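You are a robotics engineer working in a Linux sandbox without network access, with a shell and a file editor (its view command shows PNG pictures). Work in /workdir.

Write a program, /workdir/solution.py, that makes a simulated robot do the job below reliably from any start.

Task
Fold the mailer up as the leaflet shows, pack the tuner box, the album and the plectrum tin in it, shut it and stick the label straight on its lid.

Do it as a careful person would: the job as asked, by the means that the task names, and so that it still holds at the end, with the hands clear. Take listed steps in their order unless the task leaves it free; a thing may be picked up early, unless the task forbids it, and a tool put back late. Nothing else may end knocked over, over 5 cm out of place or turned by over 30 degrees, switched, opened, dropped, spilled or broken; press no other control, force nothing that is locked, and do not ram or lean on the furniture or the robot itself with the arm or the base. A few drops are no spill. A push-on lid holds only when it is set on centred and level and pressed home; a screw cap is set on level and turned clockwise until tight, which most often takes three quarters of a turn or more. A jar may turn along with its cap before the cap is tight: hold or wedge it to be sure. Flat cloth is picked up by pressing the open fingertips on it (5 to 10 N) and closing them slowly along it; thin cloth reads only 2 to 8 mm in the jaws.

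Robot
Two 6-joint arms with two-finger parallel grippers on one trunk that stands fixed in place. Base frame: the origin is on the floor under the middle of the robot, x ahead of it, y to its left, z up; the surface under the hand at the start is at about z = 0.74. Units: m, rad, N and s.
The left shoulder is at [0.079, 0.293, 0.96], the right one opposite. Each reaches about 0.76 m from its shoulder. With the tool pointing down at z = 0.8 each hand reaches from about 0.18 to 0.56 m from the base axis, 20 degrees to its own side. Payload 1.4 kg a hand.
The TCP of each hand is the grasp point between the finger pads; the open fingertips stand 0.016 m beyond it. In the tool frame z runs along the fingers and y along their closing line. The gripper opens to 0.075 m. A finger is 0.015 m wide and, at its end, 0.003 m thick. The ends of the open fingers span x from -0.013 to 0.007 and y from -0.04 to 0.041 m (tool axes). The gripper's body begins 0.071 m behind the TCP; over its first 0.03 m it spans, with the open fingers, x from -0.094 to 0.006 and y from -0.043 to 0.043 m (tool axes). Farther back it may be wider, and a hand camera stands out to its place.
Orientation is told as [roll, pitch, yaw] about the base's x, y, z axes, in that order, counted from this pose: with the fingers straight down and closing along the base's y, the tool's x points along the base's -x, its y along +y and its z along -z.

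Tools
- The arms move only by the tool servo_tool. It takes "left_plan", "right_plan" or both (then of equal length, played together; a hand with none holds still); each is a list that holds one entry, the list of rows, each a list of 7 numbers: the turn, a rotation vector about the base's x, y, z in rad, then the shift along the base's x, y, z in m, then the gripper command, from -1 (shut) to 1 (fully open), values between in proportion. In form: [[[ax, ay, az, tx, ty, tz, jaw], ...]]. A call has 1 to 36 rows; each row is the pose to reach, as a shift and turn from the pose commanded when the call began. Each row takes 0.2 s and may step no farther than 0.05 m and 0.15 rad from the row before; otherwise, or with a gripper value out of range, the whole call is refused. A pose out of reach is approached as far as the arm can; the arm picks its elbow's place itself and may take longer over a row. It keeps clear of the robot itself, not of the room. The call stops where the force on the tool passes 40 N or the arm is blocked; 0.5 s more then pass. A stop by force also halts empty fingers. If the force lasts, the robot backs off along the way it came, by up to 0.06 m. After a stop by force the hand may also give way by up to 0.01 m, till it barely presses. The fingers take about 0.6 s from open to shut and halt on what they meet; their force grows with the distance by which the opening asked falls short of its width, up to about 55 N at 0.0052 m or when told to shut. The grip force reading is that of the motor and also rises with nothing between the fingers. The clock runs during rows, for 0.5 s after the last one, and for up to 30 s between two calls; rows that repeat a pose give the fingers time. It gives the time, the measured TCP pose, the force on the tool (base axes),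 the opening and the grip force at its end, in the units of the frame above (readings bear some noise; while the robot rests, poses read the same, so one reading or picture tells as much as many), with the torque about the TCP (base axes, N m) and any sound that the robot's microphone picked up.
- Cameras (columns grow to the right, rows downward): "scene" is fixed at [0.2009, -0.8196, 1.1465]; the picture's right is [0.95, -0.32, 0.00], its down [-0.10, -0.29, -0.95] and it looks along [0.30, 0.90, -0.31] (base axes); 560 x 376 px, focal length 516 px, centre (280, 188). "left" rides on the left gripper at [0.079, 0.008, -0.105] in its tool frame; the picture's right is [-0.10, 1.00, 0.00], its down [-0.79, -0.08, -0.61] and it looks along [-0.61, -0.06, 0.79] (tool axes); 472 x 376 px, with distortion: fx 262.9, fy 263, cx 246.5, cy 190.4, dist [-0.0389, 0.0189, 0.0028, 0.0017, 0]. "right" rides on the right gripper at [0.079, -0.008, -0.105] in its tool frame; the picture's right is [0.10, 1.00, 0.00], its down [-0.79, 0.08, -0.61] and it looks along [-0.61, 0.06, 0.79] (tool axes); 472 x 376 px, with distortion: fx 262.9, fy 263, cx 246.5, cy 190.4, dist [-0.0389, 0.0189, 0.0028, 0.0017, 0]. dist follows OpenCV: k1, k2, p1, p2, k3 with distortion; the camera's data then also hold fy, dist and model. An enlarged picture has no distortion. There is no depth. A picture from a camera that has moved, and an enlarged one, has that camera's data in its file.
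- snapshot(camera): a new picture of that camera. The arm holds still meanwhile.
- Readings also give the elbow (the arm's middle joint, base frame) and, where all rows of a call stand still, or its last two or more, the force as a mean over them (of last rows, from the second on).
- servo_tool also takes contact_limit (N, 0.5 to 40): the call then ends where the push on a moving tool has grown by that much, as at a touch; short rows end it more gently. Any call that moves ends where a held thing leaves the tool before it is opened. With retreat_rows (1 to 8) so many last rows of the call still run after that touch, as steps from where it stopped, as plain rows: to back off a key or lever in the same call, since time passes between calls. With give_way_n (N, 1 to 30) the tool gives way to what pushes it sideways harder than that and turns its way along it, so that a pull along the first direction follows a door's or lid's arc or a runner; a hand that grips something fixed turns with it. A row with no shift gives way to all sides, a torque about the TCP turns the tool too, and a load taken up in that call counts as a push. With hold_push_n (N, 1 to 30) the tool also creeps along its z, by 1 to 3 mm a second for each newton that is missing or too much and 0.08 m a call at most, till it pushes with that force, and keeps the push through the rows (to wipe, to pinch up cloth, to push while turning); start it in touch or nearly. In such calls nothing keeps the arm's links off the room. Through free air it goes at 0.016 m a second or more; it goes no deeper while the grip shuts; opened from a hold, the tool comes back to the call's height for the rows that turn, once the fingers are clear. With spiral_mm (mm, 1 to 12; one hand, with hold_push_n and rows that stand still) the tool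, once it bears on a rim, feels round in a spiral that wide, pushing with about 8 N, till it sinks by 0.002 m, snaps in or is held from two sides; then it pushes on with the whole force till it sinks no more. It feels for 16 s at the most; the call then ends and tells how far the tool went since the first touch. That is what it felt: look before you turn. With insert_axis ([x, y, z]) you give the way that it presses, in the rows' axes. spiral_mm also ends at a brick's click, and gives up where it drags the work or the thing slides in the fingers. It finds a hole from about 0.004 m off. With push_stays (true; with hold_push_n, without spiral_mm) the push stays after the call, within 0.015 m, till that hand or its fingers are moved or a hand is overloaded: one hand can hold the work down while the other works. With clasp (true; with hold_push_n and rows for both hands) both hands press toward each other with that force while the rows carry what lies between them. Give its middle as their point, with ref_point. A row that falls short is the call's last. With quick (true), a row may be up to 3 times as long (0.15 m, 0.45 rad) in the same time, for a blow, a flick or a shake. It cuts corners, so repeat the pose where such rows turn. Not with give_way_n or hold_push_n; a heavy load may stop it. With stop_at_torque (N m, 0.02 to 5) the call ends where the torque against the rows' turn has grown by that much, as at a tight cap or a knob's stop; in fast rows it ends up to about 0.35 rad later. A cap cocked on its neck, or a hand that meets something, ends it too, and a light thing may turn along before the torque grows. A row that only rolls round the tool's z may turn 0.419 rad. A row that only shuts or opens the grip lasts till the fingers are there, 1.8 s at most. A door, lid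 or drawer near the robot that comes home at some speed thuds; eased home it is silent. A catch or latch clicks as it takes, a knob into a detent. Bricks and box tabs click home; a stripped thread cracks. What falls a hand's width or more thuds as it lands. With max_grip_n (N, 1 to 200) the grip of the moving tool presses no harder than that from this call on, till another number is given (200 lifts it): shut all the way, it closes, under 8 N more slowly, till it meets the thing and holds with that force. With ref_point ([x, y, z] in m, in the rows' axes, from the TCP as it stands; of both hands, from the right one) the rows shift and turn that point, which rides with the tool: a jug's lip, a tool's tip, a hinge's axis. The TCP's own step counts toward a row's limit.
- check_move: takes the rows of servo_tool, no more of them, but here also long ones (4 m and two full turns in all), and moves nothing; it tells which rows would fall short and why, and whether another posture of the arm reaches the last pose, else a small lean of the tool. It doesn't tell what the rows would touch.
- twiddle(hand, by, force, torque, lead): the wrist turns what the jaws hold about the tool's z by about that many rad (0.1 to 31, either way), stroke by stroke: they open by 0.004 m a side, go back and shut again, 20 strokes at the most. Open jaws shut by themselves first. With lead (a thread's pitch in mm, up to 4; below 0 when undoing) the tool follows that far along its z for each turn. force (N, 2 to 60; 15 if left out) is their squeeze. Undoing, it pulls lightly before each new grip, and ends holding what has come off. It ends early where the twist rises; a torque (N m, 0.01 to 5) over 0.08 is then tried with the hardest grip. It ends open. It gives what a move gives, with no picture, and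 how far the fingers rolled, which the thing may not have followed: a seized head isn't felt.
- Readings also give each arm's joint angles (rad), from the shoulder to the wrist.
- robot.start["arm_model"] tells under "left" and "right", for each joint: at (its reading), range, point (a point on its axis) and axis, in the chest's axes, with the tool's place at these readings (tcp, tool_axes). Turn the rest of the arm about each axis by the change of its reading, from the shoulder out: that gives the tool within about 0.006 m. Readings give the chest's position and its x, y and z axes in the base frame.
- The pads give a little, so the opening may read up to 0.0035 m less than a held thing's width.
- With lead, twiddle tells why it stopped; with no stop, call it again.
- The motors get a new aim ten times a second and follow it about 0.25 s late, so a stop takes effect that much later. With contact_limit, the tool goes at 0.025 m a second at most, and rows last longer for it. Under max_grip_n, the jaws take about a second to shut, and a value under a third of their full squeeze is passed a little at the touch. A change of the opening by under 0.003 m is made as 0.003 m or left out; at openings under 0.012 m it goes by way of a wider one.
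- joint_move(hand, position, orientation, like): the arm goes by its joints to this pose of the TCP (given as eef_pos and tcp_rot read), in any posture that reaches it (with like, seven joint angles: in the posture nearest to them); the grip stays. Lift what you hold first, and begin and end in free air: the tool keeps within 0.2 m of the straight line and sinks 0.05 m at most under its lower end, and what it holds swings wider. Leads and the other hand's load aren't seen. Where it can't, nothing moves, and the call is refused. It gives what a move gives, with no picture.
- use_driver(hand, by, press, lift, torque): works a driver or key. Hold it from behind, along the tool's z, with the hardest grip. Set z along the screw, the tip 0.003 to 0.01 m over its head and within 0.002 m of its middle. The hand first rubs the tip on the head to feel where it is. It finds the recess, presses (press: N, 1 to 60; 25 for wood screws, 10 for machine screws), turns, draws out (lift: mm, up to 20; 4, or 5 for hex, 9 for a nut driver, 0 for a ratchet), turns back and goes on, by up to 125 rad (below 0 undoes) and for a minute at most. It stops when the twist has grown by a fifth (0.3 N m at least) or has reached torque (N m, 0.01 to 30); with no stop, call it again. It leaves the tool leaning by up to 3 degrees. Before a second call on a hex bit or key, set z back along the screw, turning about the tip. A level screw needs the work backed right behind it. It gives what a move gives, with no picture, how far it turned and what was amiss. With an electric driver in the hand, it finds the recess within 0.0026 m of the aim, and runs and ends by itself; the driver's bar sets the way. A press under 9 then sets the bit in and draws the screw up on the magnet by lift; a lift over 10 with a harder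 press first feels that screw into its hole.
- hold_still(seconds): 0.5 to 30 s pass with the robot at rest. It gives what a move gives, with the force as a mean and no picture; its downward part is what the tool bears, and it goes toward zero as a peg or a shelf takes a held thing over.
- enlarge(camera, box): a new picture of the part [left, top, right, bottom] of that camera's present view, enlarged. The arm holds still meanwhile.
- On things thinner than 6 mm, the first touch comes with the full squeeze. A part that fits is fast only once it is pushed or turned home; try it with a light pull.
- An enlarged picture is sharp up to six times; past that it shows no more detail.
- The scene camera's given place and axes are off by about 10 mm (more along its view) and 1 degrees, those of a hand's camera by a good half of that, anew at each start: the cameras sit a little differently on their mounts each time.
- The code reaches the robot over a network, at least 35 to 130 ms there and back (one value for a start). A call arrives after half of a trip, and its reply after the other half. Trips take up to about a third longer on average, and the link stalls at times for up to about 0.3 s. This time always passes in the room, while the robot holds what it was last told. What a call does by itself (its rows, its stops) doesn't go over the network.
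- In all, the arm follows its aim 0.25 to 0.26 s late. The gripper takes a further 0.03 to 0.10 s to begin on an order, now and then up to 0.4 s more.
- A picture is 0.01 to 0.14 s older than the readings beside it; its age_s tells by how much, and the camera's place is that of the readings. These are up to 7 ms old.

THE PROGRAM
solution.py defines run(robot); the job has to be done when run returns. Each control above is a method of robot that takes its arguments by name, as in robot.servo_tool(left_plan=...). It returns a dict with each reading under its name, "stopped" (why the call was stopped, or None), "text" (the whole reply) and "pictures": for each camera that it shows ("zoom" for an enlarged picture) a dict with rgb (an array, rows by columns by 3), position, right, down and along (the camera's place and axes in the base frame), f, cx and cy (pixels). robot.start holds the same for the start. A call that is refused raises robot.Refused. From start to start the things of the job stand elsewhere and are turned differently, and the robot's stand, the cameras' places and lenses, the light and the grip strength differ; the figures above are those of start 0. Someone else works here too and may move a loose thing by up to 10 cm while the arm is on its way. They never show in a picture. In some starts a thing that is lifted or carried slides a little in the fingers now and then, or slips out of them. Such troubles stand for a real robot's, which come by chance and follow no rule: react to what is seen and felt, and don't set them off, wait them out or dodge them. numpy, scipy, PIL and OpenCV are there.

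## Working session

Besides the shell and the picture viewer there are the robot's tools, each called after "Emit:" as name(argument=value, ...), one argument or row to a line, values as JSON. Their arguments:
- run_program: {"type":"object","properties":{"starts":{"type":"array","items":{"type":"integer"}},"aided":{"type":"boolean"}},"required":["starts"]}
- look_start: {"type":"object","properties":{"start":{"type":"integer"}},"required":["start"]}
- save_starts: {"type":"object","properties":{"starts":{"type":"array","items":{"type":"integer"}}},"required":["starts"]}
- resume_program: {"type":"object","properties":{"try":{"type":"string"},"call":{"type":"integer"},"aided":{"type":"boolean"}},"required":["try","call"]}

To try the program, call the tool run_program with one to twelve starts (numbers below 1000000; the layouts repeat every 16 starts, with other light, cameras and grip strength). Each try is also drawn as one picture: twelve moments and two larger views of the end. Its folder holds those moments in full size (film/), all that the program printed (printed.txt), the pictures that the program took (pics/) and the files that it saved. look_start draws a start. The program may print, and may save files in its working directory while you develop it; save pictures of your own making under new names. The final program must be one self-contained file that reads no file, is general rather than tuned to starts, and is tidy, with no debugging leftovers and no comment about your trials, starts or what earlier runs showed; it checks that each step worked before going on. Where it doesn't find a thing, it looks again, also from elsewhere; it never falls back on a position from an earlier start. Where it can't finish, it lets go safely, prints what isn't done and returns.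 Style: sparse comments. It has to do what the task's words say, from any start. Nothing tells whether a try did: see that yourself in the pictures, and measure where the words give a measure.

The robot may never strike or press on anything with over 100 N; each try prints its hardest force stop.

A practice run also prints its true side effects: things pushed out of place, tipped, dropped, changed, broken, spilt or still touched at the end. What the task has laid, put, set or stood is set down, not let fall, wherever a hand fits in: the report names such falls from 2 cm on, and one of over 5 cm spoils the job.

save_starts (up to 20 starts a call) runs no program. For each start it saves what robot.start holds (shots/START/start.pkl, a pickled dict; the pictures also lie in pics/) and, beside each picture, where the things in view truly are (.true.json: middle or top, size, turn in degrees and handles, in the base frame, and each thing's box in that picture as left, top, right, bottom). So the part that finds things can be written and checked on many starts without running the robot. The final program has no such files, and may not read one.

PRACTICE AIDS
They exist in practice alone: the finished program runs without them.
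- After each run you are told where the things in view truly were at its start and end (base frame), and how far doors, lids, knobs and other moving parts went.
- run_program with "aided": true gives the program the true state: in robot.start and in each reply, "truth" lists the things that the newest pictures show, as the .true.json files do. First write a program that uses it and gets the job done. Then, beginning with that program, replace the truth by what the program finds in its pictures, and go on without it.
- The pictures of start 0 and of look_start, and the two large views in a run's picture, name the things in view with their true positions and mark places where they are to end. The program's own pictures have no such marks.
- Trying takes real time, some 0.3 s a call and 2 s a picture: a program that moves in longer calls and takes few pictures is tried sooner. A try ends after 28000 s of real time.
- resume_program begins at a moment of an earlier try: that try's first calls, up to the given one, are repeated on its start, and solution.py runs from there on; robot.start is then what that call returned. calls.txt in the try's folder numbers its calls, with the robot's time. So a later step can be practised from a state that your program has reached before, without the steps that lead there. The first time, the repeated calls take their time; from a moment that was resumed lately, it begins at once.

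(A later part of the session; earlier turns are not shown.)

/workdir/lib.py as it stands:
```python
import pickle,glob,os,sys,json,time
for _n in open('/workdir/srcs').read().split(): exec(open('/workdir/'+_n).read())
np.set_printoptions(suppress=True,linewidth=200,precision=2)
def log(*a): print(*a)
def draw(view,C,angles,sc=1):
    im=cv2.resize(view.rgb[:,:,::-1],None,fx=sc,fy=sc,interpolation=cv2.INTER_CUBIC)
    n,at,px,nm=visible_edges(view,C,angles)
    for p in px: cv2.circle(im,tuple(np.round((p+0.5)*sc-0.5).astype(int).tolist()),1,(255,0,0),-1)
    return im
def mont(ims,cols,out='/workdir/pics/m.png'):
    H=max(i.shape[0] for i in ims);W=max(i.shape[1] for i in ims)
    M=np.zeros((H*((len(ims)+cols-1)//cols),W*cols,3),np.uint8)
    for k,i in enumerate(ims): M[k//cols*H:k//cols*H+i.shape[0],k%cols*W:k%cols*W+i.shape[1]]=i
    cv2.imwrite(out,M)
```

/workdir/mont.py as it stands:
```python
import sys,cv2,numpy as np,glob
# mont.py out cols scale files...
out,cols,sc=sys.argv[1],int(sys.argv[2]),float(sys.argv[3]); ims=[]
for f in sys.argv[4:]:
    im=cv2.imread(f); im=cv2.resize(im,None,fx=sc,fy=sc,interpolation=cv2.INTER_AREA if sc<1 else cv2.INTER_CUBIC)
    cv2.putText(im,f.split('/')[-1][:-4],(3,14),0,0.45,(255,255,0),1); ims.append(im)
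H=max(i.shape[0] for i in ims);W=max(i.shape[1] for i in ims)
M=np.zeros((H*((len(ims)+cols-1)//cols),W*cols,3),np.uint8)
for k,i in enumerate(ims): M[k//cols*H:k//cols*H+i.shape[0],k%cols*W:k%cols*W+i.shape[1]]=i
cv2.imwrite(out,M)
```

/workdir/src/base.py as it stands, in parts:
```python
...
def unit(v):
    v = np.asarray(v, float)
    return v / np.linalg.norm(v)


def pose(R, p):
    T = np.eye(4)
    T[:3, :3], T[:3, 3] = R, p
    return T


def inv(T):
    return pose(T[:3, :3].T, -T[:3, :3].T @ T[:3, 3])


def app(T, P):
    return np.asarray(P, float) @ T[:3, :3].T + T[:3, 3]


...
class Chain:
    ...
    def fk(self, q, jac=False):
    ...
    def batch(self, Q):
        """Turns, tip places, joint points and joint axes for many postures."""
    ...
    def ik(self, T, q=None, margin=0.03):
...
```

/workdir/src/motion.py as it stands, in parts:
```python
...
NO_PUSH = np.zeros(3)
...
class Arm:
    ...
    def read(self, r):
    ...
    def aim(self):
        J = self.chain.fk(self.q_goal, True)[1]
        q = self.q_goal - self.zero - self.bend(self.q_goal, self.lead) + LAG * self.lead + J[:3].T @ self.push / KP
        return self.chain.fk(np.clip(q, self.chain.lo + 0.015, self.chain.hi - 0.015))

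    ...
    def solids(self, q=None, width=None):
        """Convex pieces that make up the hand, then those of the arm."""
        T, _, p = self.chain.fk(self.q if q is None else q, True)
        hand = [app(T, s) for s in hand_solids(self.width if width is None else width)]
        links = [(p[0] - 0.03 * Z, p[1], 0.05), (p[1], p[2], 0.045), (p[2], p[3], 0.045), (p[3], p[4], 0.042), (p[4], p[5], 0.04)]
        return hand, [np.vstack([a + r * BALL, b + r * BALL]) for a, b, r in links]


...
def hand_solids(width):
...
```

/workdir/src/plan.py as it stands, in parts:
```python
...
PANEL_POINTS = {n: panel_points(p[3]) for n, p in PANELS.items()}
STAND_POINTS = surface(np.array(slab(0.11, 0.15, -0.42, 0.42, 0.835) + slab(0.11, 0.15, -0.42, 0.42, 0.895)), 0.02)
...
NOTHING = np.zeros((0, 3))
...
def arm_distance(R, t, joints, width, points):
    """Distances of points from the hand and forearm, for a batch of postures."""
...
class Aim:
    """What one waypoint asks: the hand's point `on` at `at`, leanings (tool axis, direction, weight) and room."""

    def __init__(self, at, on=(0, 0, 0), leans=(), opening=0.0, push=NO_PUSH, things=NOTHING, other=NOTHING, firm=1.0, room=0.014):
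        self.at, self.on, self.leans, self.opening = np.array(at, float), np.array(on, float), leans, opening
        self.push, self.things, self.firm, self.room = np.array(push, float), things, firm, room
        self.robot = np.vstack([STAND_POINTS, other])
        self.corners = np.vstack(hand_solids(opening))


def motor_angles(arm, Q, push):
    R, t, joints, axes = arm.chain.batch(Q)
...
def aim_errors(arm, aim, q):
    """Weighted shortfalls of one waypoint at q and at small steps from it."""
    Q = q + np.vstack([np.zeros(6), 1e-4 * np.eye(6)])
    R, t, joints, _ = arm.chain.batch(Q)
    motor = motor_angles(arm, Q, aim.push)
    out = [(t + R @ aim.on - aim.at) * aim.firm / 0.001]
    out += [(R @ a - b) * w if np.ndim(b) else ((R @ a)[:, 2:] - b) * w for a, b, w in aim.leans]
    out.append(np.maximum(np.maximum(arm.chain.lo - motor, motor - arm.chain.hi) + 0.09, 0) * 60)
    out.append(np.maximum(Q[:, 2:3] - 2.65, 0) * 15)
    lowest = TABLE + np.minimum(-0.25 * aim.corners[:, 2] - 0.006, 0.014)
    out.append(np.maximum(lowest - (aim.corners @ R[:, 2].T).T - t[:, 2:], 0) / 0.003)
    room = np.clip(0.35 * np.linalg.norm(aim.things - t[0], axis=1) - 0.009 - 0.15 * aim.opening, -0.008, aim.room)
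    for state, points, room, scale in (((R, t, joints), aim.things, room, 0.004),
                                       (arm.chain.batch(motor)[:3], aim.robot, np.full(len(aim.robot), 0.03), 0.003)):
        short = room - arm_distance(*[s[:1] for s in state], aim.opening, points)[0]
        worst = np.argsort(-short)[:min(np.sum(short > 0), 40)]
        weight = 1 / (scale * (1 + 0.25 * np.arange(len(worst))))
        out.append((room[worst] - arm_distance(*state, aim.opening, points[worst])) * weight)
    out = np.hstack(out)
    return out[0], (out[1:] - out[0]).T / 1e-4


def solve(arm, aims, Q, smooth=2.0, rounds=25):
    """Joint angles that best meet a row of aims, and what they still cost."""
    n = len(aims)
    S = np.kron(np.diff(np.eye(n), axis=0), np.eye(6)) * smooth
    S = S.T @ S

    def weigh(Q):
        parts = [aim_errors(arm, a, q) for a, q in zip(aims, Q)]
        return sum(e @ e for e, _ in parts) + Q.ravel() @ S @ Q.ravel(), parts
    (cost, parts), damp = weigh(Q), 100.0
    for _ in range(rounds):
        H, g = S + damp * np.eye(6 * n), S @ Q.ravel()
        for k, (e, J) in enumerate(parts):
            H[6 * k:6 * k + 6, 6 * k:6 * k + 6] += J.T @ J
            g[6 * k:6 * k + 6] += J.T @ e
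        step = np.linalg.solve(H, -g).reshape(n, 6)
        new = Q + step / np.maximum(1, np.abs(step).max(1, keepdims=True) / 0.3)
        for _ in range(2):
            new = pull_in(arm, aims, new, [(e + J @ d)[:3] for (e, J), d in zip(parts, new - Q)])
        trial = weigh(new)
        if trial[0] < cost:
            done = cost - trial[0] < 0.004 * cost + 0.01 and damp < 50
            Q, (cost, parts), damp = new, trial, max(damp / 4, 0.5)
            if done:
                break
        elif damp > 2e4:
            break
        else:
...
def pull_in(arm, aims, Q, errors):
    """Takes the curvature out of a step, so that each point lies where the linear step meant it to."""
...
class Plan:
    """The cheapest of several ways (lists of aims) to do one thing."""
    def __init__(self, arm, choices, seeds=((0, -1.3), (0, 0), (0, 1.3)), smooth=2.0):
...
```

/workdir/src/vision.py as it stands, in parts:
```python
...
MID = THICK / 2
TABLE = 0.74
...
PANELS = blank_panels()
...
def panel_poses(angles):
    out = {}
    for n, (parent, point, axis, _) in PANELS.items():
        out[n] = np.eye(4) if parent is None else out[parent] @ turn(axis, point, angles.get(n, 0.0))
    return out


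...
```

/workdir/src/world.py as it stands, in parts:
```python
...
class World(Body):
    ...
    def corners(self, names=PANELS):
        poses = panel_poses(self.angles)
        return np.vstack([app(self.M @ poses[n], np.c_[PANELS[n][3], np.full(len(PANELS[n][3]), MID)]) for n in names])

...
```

```bash
cd /workdir && cat exp/common.py exp/e13.py exp/e14.py; cat top.py top2.py; ls shots/0 shots/0/pics; cat shots/0/pics/000_scene.true.json | head -80
```

```text
def seen(b,a,tag='seen'):
    v=b.picture(a.name); C,cov,sh=fit_view(v,inv(v.T)@b.M,b.angles,(10,6,3))
    T=inv(C)@inv(nudge(v.on_hand,a.mount)); A=inv(b.M)@a.at
    log('   ',tag,round(sh,2),(T[:3,3]*1000).round(1),'at',(A[:3,3]*1000).round(1),'rot',(logr(T[:3,:3]@A[:3,:3].T)/D).round(1)); return b.M[:3,:3]@(T[:3,3]-A[:3,3])
def press(b,a,T,f):
    b.move({a:[Way(shift(T,0.015*Z)),Way(shift(T,-0.003*Z),speed=0.005)]})
    a.rest(); b.move({a:Way(push=-f*Z)})
def engage(b,a,tilt,op,N,out,edge,along,x,down=10):
    M=b.M; R=M[:3,:3]; out=R@out
    T=tool(-Z*np.cos(tilt*D)-out*np.sin(tilt*D),R@x,[0,0,0]); y=T[:3,1]*np.sign(T[:3,1]@out)
    lead=-y*0.003 if op==0 else y*op/2
    E=M[:3,3]+out*edge+R@along
    T[:3,3]=E+out*0.005-lead+Z*0.001
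    b.move({a:[Way(shift(T,0.08*Z),op),Way(shift(T,0.015*Z))]}); b.settle(a,tries=2,tol=0.002)
    e=seen(b,a); T=shift(T,-e)
    b.move({a:Way(shift(T,0.008*Z))}); b.settle(a)
    b.move({a:Way(shift(T,-0.004*Z),speed=0.003)}); a.rest(); mshow(b,a,'land')
    b.move({a:[Way(push=-down*Z),Way(shift(a.goal,-0.005*out),push=-down*Z-(down+N)*0.7*out,speed=0.003)]}); mshow(b,a,'in'); a.rest(); seen(b,a)
    return lead
def run(robot):
    b=begin(robot); L,a=b.left,b.right; M=b.M; R=M[:3,:3]
    out=-R[:,0]; ax=np.cross(out,Z); H=app(M,[-0.0665,0,MID]); T=a.goal; lead=T[:3,1]*np.sign(T[:3,1]@out)*0.0225; c=T[:3,3]+lead
    zoom(b,[-0.06,-0.03,0.03],0.3); N=8
    def at(t,dr=0,N=0,F=0):
        G=turn(ax,H,t*D); return Way(shift(T,app(G,c-out*dr)-c),push=G[:3,:3]@(-N*out+F*Z),speed=0.005)
    def go(ws,tag,hold=0):
        b.move({a:ws,L:[Way(push=-22*Z-0.7*w.push*[1,1,0]) for w in ws]},hold=hold); mshow(b,a,tag); mshow(b,L); tshow(b)
        if b.reply['stopped']: log(b.reply['text']); raise SystemExit
    go([Way(push=-2*Z-N*out)]+[at(t,0,N,min(4,t/2)) for t in (2,4,6,8,10,12,15)],15)
    go([at(t,0,N,5) for t in (18,21,24,27,30)],30)
    go([at(t,0,N*0.7,5) for t in (35,40,45)],45)
    go([at(t,0,N*0.4,5) for t in (50,55,60)],60)
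    go([at(65,0.005,0,5),at(70,0.012,0,5),at(70,0.018,0,4)],70); zoom(b,[-0.06,-0.03,0.03],0.3); save(b,'up')
    last=70
    for top,back in ((70,20),(90,35),(120,60),(150,75)):
        if top>100: b.move({L:[Way(push=NO_PUSH),Way(shift(L.goal,0.02*Z)),Way(shift(L.goal,0.02*Z+R@[0.04,0.06,0]))]}); press(b,L,M@tool([-0.1,-0.8,-1],[-1,0,0],[0.04,0.085,0.003]),20)
        go([at(t,0.018,0,min(6,(t-last+5)/4)) for t in np.arange(last,top+1,5)],('top',top))
        if top>100: zoom(b,[-0.06,-0.03,0.03],0.3)
        go([at(t,0.018) for t in np.arange(top,back-1,-5)],('back',back),3); last=back
        b.robot.hold_still(seconds=5); tshow(b)
        if top>100: zoom(b,[-0.06,-0.03,0.03],0.3)
M0=pose(rv(Z*5*D),[0.417,0.002,0.74])
def run(robot):
    b=begin(robot); L,a=b.left,b.right; Mb=b.M
    zoom(b,[-0.06,-0.03,0.03],0.3)
    def ang(): return tangles(b.robot.truth)['front']
    def at(t,F=0,r=0.047):
        b.M=M=Mb@inv(M0)@truthM(b.robot.truth)
        G=turn(Y,[-0.0665,0,MID],t*D); p=app(G,[-0.0665-r,-0.06,-0.002])
        return Way(M@tool([0.14,0.1,-1],-Y,p+[0.0225,0,0.003]),push=M[:3,:3]@G[:3,:3]@(F*Z),speed=0.008)
    def note(t): log(b.robot.n,round(b.robot.time),t,'angle',ang(),'F',(b.M[:3,:3].T@a.force).round(1),'near tip',(app(inv(b.M),a.at[:3,3])*1000-[22.5,0,3]).round(1),{k:v for k,v in tangles(b.robot.truth).items() if abs(v)>0.7 and k!='front'})
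    def wait(s):
        b.reply=b.robot.hold_still(seconds=s); a.read(b.reply); note('wait')
    def go(ws): b.move({a:ws,L:[Way(push=-20*Z-0.8*w.push*[1,1,0]) for w in ws]})
    def to(top,F=2):
        for _ in range(16):
            t=ang()
            if t>top-3: break
            go([at(min(t+8,top),F)]); d=ang()-t
            if _%3==0: note(F)
            F=min(12,F+(1.5 if d<4 else -1 if d>12 else 0))
        note(('top',F))
    def release(low):
        go([at(t) for t in np.arange(ang(),low,-8)]); wait(2)
    to(100,4); release(25)
    b.move({L:[Way(push=NO_PUSH),Way(shift(L.goal,0.02*Z)),Way(shift(L.goal,0.02*Z+b.M[:3,:3]@[0.04,0.04,0]))]}); press(b,L,b.M@tool([-0.1,-0.8,-1],[-1,0,0],[0.04,0.06,0.003]),20)
    to(100); wait(15); release(30)
    to(130); release(35)
    to(175); zoom(b,[-0.06,-0.03,0.03],0.2); release(45); zoom(b,[-0.06,-0.03,0.03],0.2)
    to(175); wait(15); release(50); wait(20)
exec(open('lib.py').read())
ims=[]
S=400
def px(P): P=np.array(P); return np.round(np.c_[(0.6-P[:,1])*S*0.9,(0.9-P[:,0])*S*0.9]*16).astype(np.int32)
for s in range(16):
    T={}
    for c in ('scene','left','right'):
        for t in json.load(open(f'shots/{s}/pics/000_{c}.true.json'))['things']: T[t['name']]=t
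    M=truthM(list(T.values())); im=np.full((330,432,3),255,np.uint8)
    for p in PANELS.values(): cv2.polylines(im,[px(app(M,np.c_[p[3],0*p[3][:,0]]))],True,(0,150,200),1,cv2.LINE_AA,4)
    for n,c in (('tuner box',(0,150,0)),('album',(200,0,0)),('plectrum tin',(0,0,200)),('label',(0,0,0))):
        if n not in T: continue
        t=T[n]; a,b=np.array(t['size'][:2])/2; R=pose(rv(Z*t['yaw']*D),t['centre'])
        cv2.polylines(im,[px(app(R,[(a,b,0),(-a,b,0),(-a,-b,0),(a,-b,0)]))],True,c,2,cv2.LINE_AA,4)
        if n=='label': cv2.polylines(im,[px(app(R,[(.06,.085,0),(-.06,.085,0),(-.06,-.033,0),(.06,-.033,0)]))],True,(99,99,99),1,cv2.LINE_AA,4)
    for y in (0.293,-0.293): cv2.circle(im,tuple((px([[0.079,y]])[0]//16).tolist()),8,(0,0,0),1)
    cv2.polylines(im,[px([[0.213,0.5],[0.213,-0.5]])],False,(200,200,200),1,cv2.LINE_AA,4)
    cv2.putText(im,f"{s} {M[0,3]:.2f} {M[1,3]:.2f} {T['mailer']['yaw']+90:.0f}",(5,15),0,0.5,(0,0,0)); cv2.rectangle(im,(0,0),(431,329),(0,0,0))
    ims.append(im)
mont(ims,4)
print(T['label'],T['mailer'])
exec(open('lib.py').read())
ims=[]
for s in range(16):
    st=pickle.load(open(f'shots/{s}/start.pkl','rb')); v=View(st['pictures']['scene'])
    x,y=np.meshgrid(np.arange(0.95,0.0,-0.003),np.arange(0.62,-0.62,-0.003),indexing='ij')
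    Q=app(inv(v.T),np.stack([x,y,0*x+0.74],-1)); px=v.project(Q)
    im=v.sample(v.rgb,px)*v.free(px,0)[...,None]
    im=np.ascontiguousarray(im[:,:,::-1]).astype(np.uint8)
    r=int((0.95-0.213)/0.003); im[r,::4]=255
    cv2.putText(im,str(s),(5,15),0,0.5,(255,255,0)); ims.append(im)
mont(ims,4)
shots/0:
pics
start.pkl

shots/0/pics:
000_left.json
000_left.png
000_left.true.json
000_right.json
000_right.png
000_right.true.json
000_scene.json
000_scene.png
000_scene.true.json
{"time_s": 0.0, "things": [{"name": "mailer", "centre": [0.388, -0.068, 0.741], "size": [0.216, 0.133, 0.003], "yaw": -99.0, "tilt": 0, "foot_top_z": [0.74, 0.743], "box": [194, 252, 287, 322]}, {"name": "tuner box", "centre": [0.375, 0.299, 0.749], "size": [0.07, 0.048, 0.018], "yaw": -35.0, "tilt": 0, "foot_top_z": [0.74, 0.758], "box": [172, 200, 209, 217]}, {"name": "mailer inside", "top": [0.392, -0.069, 0.743], "size": [0.172, 0.106], "yaw": -99.0}, {"name": "album", "centre": [0.529, 0.209, 0.748], "size": [0.085, 0.04, 0.016], "yaw": -82.0, "tilt": 0, "foot_top_z": [0.74, 0.756], "box": [251, 204, 283, 225]}, {"name": "plectrum tin", "centre": [0.264, 0.238, 0.748], "size": [0.06, 0.045, 0.016], "yaw": -91.0, "tilt": 0, "foot_top_z": [0.74, 0.756], "box": [132, 215, 155, 233]}, {"name": "label", "centre": [0.512, -0.298, 0.815], "size": [0.076, 0.114, 0.0], "yaw": -105.0, "tilt": 0, "foot_top_z": [0.814, 0.816], "box": [323, 282, 424, 316]}, {"name": "mailer front wall", "centre": [0.292, -0.053, 0.741], "moves": "turns", "axis": [0.16, 0.99, 0.0], "pivot": [0.323, -0.058, 0.741], "now": 0.0, "shut_open": [90.0, 0.0], "box": [152, 258, 196, 326]}, {"name": "mailer left inner wall", "centre": [0.421, 0.139, 0.742], "handles": [[0.424, 0.162, 0.742]], "moves": "turns", "axis": [0.99, -0.16, 0.0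], "pivot": [0.416, 0.108, 0.742], "now": 0.0, "shut_open": [90.0, 0.0], "box": [195, 226, 259, 242]}, {"name": "mailer left wall top", "centre": [0.416, 0.105, 0.742], "moves": "turns", "axis": [0.99, -0.16, 0.0], "pivot": [0.415, 0.101, 0.742], "now": 0.0, "shut_open": [90.0, 0.0], "box": [195, 238, 259, 243]}, {"name": "mailer right front ear", "centre": [0.272, -0.186, 0.741], "handles": [[0.272, -0.211, 0.741]], "moves": "turns", "axis": [-0.99, 0.16, 0.0], "pivot": [0.274, -0.156, 0.741], "now": 0.0, "shut_open": [90.0, 0.0], "box": [153, 320, 194, 350]}, {"name": "mailer left front ear", "centre": [0.314, 0.08, 0.742], "handles": [[0.322, 0.104, 0.742]], "moves": "turns", "axis": [0.99, -0.16, 0.0], "pivot": [0.307, 0.051, 0.741], "now": 0.0, "shut_open": [90.0, 0.0], "box": [160, 245, 192, 261]}, {"name": "mailer left outer wall", "centre": [0.41, 0.07, 0.741], "moves": "turns", "axis": [0.99, -0.16, 0.0], "pivot": [0.405, 0.039, 0.741], "now": 0.0, "shut_open": [90.0, 0.0], "box": [193, 239, 266, 258]}, {"name": "mailer right outer wall", "centre": [0.366, -0.206, 0.742], "moves": "turns", "axis": [-0.99, 0.16, 0.0], "pivot": [0.371, -0.175, 0.741], "now": 0.0, "shut_open": [90.0, 0.0], "box": [195, 313, 296, 349]}, {"name": "mailer right wall top", "centre": [0.361, -0.241, 0.742], "moves": "turns", "axis": [-0.99, 0.16, 0.0], "pivot": [0.362, -0.237, 0.742], "now": 0.0, "shut_open": [90.0, 0.0], "box": [199, 338, 294, 350]}, {"name": "mailer right inner wall", "centre": [0.356, -0.275, 0.742], "handles": [[0.352, -0.297, 0.742]], "moves": "turns", "axis": [-0.99, 0.16, 0.0], "pivot": [0.361, -0.244, 0.742], "now": 0.0, "shut_open": [90.0, 0.0], "box": [199, 340, 302, 376]}, {"name": "mailer back wall", "centre": [0.485, -0.083, 0.741], "moves": "turns", "axis":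 [-0.16, -0.99, 0.0], "pivot": [0.454, -0.078, 0.741], "now": 0.0, "shut_open": [90.0, 0.0], "box": [266, 251, 328, 313]}]}
```

View /workdir/start0/pics/000_scene.png

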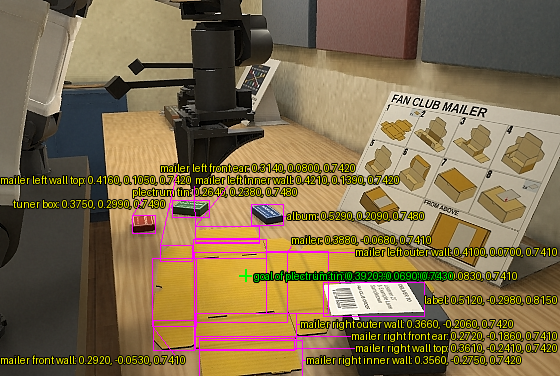

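```bash
cd /workdir && ls runs/002_start0/pics runs/003_start0/pics pics; cat exp/e1.py; python3 top.py
```

```text
pics:
all0.png
all1.png
m.png

runs/002_start0/pics:
000_left.json
000_left.png
000_right.json
000_right.png
000_scene.json
000_scene.png
001_zoom.json
001_zoom.png
002_zoom.json
002_zoom.png
003_zoom.json
003_zoom.png
004_zoom.json
004_zoom.png
005_zoom.json
005_zoom.png
006_zoom.json
006_zoom.png
007_zoom.json
007_zoom.png
008_zoom.json
008_zoom.png

runs/003_start0/pics:
000_left.json
000_left.png
000_right.json
000_right.png
000_scene.json
000_scene.png
003_right.json
003_right.png
004_zoom.json
004_zoom.png
005_zoom.json
005_zoom.png
007_right.json
007_right.png
009_zoom.json
009_zoom.png
010_zoom.json
010_zoom.png
012_right.json
012_right.png
013_zoom.json
013_zoom.png
014_zoom.json
014_zoom.png
016_scene.json
016_scene.png
018_right.json
018_right.png
019_scene.json
019_scene.png
021_scene.json
021_scene.png
023_scene.json
023_scene.png
def run(robot):
    d=Dev(robot)
    d.go(left=[(tool(-Z,-X,[0.3,0.35,0.98]),1)],right=[(tool(-Z,-X,[0.35,-0.12,0.95]),1)]); d.show()
    print(d.r['text'], d.r.keys(), d.r['pictures'].keys())
    for p,zz in (([0.33,-0.07,0.90],[-0.3,0,-1]),([0.45,-0.1,0.90],[0,0,-1]),([0.38,-0.2,0.84],[-0.3,0,-1])):
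        d.go(right=[(tool(zz,-X,p),1)]); d.show()
        d.snap('right')
        d.snap('right',[0,0,260,207]); d.snap('right',[212,0,472,207])
    d.go(right=[(tool(-Z,-X,[0.36,-0.2,0.85]),1)]); d.show()
    d.snap('scene')
    d.go(right=[(tool(-Z,-X,[0.36,-0.2,0.85]),-1)]); d.show()
    d.snap('right');d.snap('scene')
    d.go(right=[(tool(-Z,Y,[0.36,-0.2,0.85]),-1)]); d.show()
    d.snap('scene')
    d.go(right=[(tool(-Z,Y,[0.36,-0.2,0.85]),1)]); d.show()
    d.snap('scene')
    d.save()
{'name': 'label', 'centre': [0.528, -0.445, 0.815], 'size': [0.076, 0.114, 0.0], 'yaw': -85.0, 'tilt': 0, 'foot_top_z': [0.814, 0.816], 'box': [-1, 176, 81, 243]} {'name': 'mailer', 'centre': [0.325, -0.094, 0.741], 'size': [0.216, 0.133, 0.003], 'yaw': -110.0, 'tilt': 0, 'foot_top_z': [0.74, 0.743], 'box': [216, -7, 457, 147]}
```

View /workdir/pics/m.png

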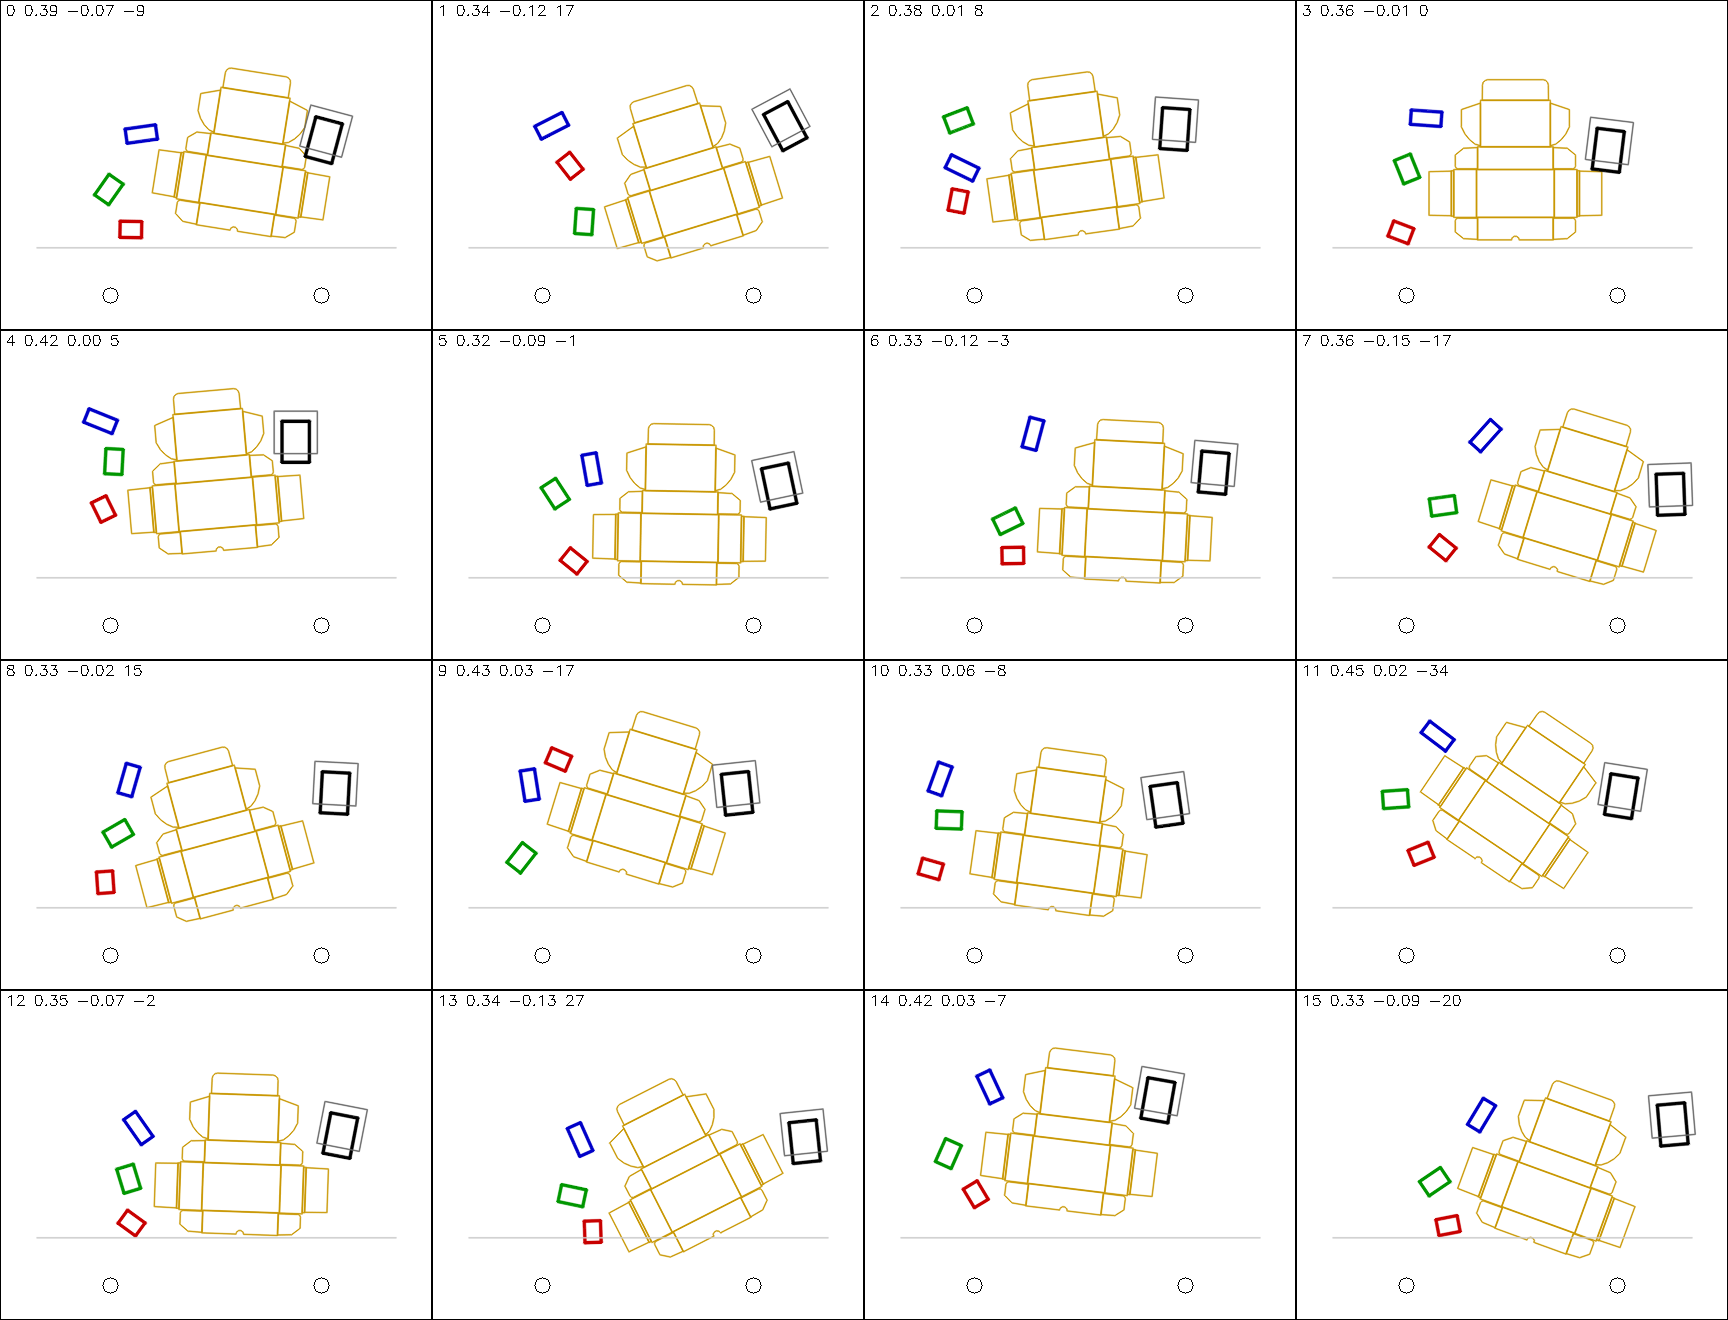

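```bash
cd /workdir && python3 mont.py pics/m.png 3 1.0 runs/002_start0/pics/00[1-6]_zoom.png
```

```text
(no output)
```

View /workdir/pics/m.png

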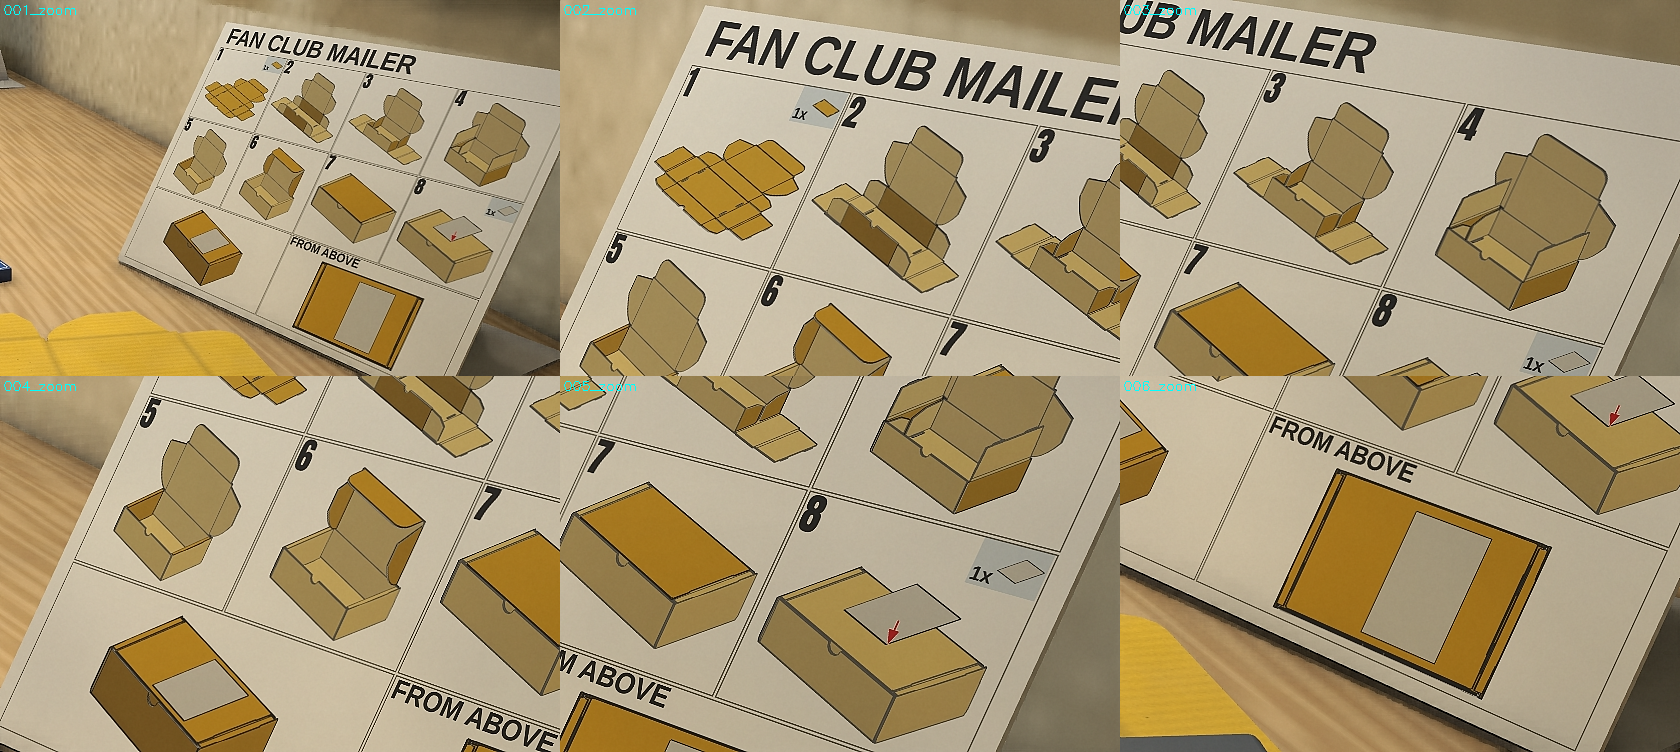

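```bash
cd /workdir && python3 - <<'E'
import re
s=open('src/plan.py').read()
s=s.replace('''    def __init__(self, at, on=(0, 0, 0), leans=(), opening=0.0, push=NO_PUSH, things=NOTHING, other=NOTHING, firm=1.0, room=0.014):
        self.at, self.on, self.leans, self.opening = np.array(at, float), np.array(on, float), leans, opening
        self.push, self.things, self.firm, self.room = np.array(push, float), things, firm, room
        self.robot = np.vstack([STAND_POINTS, other])
        self.corners = np.vstack(hand_solids(opening))
''','''    def __init__(self, at, on=(0, 0, 0), leans=(), opening=0.0, push=NO_PUSH, things=NOTHING, other=NOTHING,
                 firm=1.0, room=0.014, touch=True):
        self.at, self.on, self.leans, self.opening = np.array(at, float), np.array(on, float), leans, opening
        self.push, self.things, self.firm, self.room, self.touch = np.array(push, float), things, firm, room, touch
        self.robot = np.vstack([STAND_POINTS, other])
        self.robot_room = np.r_[np.full(len(STAND_POINTS), 0.025), np.full(len(other), 0.018)]
        self.corners = np.vstack(hand_solids(opening))
''')
s=s.replace('''    lowest = TABLE + np.minimum(-0.25 * aim.corners[:, 2] - 0.006, 0.014)
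''','''    lowest = TABLE + (np.minimum(-0.25 * aim.corners[:, 2] - 0.006, 0.014) if aim.touch else aim.room)
''')
s=s.replace('''    room = np.clip(0.35 * np.linalg.norm(aim.things - t[0], axis=1) - 0.009 - 0.15 * aim.opening, -0.008, aim.room)
''','''    reach = np.linalg.norm(aim.things - t[0] - R[0] @ aim.on, axis=1)
    room = np.clip(0.35 * reach - 0.009, -0.008 if aim.touch else aim.room, aim.room)
''')
s=s.replace("aim.robot, np.full(len(aim.robot), 0.03), 0.003)","aim.robot, aim.robot_room, 0.003)")
s=s.replace('''def solve(arm, aims, Q, smooth=2.0, rounds=25):
    """Joint angles that best meet a row of aims, and what they still cost."""
    n = len(aims)
    S = np.kron(np.diff(np.eye(n), axis=0), np.eye(6)) * smooth
    S = S.T @ S
''','''def solve(arm, aims, Q, smooth=2.0, rounds=25, fixed=()):
    """Joint angles that best meet a row of aims, and what they still cost."""
    n = len(aims)
    S = np.kron(np.diff(np.eye(n), axis=0), np.eye(6)) * smooth
    S = S.T @ S
    free = np.array([k not in fixed for k in range(n)])
''')
s=s.replace('''        parts = [aim_errors(arm, a, q) for a, q in zip(aims, Q)]
''','''        parts = [aim_errors(arm, a, q) if f else (np.zeros(6), 1e5 * np.eye(6)) for a, q, f in zip(aims, Q, free)]
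''')
s=s.replace('''            new = pull_in(arm, aims, new, [(e + J @ d)[:3] for (e, J), d in zip(parts, new - Q)])
''','''            new[free] = pull_in(arm, aims, new, [(e + J @ d)[:3] for (e, J), d in zip(parts, new - Q)])[free]
''')
s+='''

def clearance(arm, Q, width, points):
    return arm_distance(*arm.chain.batch(Q)[:3], width, points).min(1) if len(points) else np.ones(len(Q))


def between(Q, n):
    return np.vstack([np.linspace(a, b, n, endpoint=False) for a, b in zip(Q, Q[1:])] + [Q[-1]])


def route(arm, q0, q1, opening, things, other, room=0.025):
    """Postures that lead from q0 to q1 clear of everything, and the least room they leave."""
    A, B = arm.chain.fk(q0)[:3, 3], arm.chain.fk(q1)[:3, 3]
    n = int(np.clip(max(np.linalg.norm(B - A) / 0.03, np.abs(q1 - q0).max() / 0.2), 3, 12)) + 2
    t = np.linspace(0, 1, n)[:, None]
    ends = clearance(arm, np.array([q0, q1]), opening, things)
    best = (-np.inf, None)
    for bulge in ([0, 0, 0.02], [0, 0, 0.08], [-0.06, 0, 0.08], [-0.03, 0.1 * arm.side, 0.08], [0, 0, 0.16]):
        P = A + t * (B - A) + np.sqrt(np.abs(np.sin(np.pi * t))) * bulge
        Q = q0 + t * (q1 - q0)
        Q[1:-1] = [arm.chain.ik(pose(arm.chain.fk(q)[:3, :3], p), q, 0.1)[0] for q, p in zip(Q[1:-1], P[1:-1])]
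        aims = [Aim(p, opening=opening, things=things, other=other, firm=0.02, room=room, touch=False) for p in P]
        Q = solve(arm, aims, Q, 6.0, 12, (0, n - 1))[0]
        fine = between(Q, 3)
        least = min(clearance(arm, fine, opening, things).min() - min(ends.min(), 0.012) + 0.012,
                    clearance(arm, fine[2:-2], opening, aims[0].robot).min() + 0.002)
        best = max(best, (least, Q), key=lambda b: b[0])
        if least > 0.009:
            break
    return best[1], best[0]
'''
open('src/plan.py','w').write(s)
E
cat >> lib.py <<'E'
def sketch(items,M,views=('top','side','front'),S=900,W=400,H=380,label=''):
    """items: list of ('arm',arm,q,width) / ('box',M,angles) / ('pts',P)"""
    out=[]
    for vw in views:
        A={'top':np.array([[0,-1,0],[-1,0,0]]),'side':np.array([[1,0,0],[0,0,-1]]),'front':np.array([[0,-1,0],[0,0,-1]])}[vw]
        c={'top':[0.04,0,0],'side':[0.03,0,0.16],'front':[0,0,0.16]}[vw]
        im=np.full((H,W,3),255,np.uint8)
        px=lambda P:np.round(((app(inv(M),P)-c)@A.T*S+[W/2,H/2])*16).astype(np.int32)
        for it in items:
            if it[0]=='box':
                for n,T in panel_poses(it[2]).items():
                    o=PANELS[n][3]; cv2.polylines(im,[px(app(it[1]@T,np.c_[o,0*o[:,0]+MID]))],True,(0,140,200),1,cv2.LINE_AA,4)
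            elif it[0]=='pts':
                for p in px(it[1]): cv2.circle(im,tuple((p//16).tolist()),0,(90,90,90),-1)
            else:
                h,l=it[1].solids(it[2],it[3])
                for s in h+l[2:]: cv2.polylines(im,[cv2.convexHull(px(s))],True,(200,0,0) if it[1].side>0 else (0,130,0),1,cv2.LINE_AA,4)
        cv2.putText(im,label,(3,14),0,0.45,(0,0,0)); cv2.rectangle(im,(0,0),(W-1,H-1),(150,150,150)); out.append(im)
    return out
def offline(start=3):
    class Rb: pass
    r=Rb(); r.start=pickle.load(open(f'/workdir/shots/{start}/start.pkl','rb'))
    return globals().get('Job',World)(r)
def pshow(p,M):
    for a,T,c,q in zip(p.aims,p.poses,p.costs,p.Q):
        R=M[:3,:3].T@T[:3,:3]
        print('  at',(app(inv(M),a.at)*1000).round(0),'z',R[:,2],'x',R[:,0],'cost %.1f'%c,'q',(q/D).round(0))
E
cat > t.py <<'E'
exec(open('lib.py').read())
b=offline(); L=b.left
M=pose(np.eye(3),[0.36,-0.02,TABLE])
def pts(ang,names=PANELS):
    P=panel_poses(ang); return np.vstack([app(M@P[n],PANEL_POINTS[n]) for n in names])
# reach of hook poses
for name,edge,out in (('far',[0.245,0.115],[0.95,0.32]),('outer',[0.2,0.15],[0,1]),('curve',[0.175,0.145],[-0.45,0.9]),('ear',[0.1265,0.12],[1,0.05])):
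  for Mx in (0.33,0.36,0.39):
    M[0,3]=Mx
    o=np.array([*out,0]); op=0.045
    ch=[[Aim(app(M,[*edge,0.001]),[0,s*op/2,0],[(Y*s,unit(o*np.cos(8*D)-Z*np.sin(8*D)),25),(Z,-Z,3)],op,-8*o-8*Z,pts({}))] for s in (1,-1)]
    t=time.time(); p=Plan(L,ch); print(name,Mx,p.choice,'%.2fs'%(time.time()-t),end=''); pshow(p,M)
E
python3 t.py
```

```text
far 0.33 0 0.30s  at [245. 115.   1.] z [-0.02 -0.38 -0.93] x [-0.34  0.87 -0.35] cost 1.9 q [ 20.  85.  15.  73.  69. -49.]
far 0.36 0 0.26s  at [245. 115.   1.] z [ 0.05 -0.52 -0.85] x [-0.34  0.79 -0.51] cost 3.6 q [ 16.  87.  13.  68.  61. -50.]
far 0.39 0 0.24s  at [245. 115.   1.] z [ 0.12 -0.66 -0.74] x [-0.33  0.68 -0.66] cost 6.2 q [ 12.  90.  10.  61.  52. -49.]
outer 0.33 0 0.24s  at [200. 150.   1.] z [ 0.02 -0.15 -0.99] x [-1.   -0.   -0.02] cost 0.5 q [18. 80. 26. 71. 82. 18.]
outer 0.36 0 0.25s  at [200. 150.   1.] z [ 0.12 -0.15 -0.98] x [-0.99 -0.02 -0.12] cost 0.7 q [17. 85. 14. 72. 84. 19.]
outer 0.39 0 0.22s  at [200. 150.   1.] z [ 0.23 -0.15 -0.96] x [-0.97 -0.04 -0.23] cost 1.4 q [17. 86. 13. 65. 86. 19.]
curve 0.33 0 0.20s  at [175. 145.   1.] z [ 0.06 -0.14 -0.99] x [-0.89 -0.45  0.01] cost 0.5 q [17. 64. 57. 53. 83. 44.]
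curve 0.36 0 0.21s  at [175. 145.   1.] z [ 0.06 -0.14 -0.99] x [-0.89 -0.45  0.01] cost 0.5 q [16. 76. 34. 65. 84. 43.]
curve 0.39 0 0.24s  at [175. 145.   1.] z [ 0.16 -0.09 -0.98] x [-0.88 -0.46 -0.1 ] cost 0.8 q [17. 86. 14. 71. 88. 44.]
ear 0.33 1 0.17s  at [126. 120.   1.] z [-0.15  0.   -0.99] x [ 0.05 -1.   -0.01] cost 0.4 q [ 22.  50.  85.  53.  87. 114.]
ear 0.36 1 0.16s  at [126. 120.   1.] z [-0.15  0.01 -0.99] x [ 0.05 -1.   -0.02] cost 0.4 q [ 20.  56.  72.  59.  88. 113.]
ear 0.39 0 0.18s  at [126. 120.   1.] z [-0.14 -0.07 -0.99] x [-0.06  1.   -0.06] cost 0.4 q [ 27.  74.  36.  75.  83. -61.]
```

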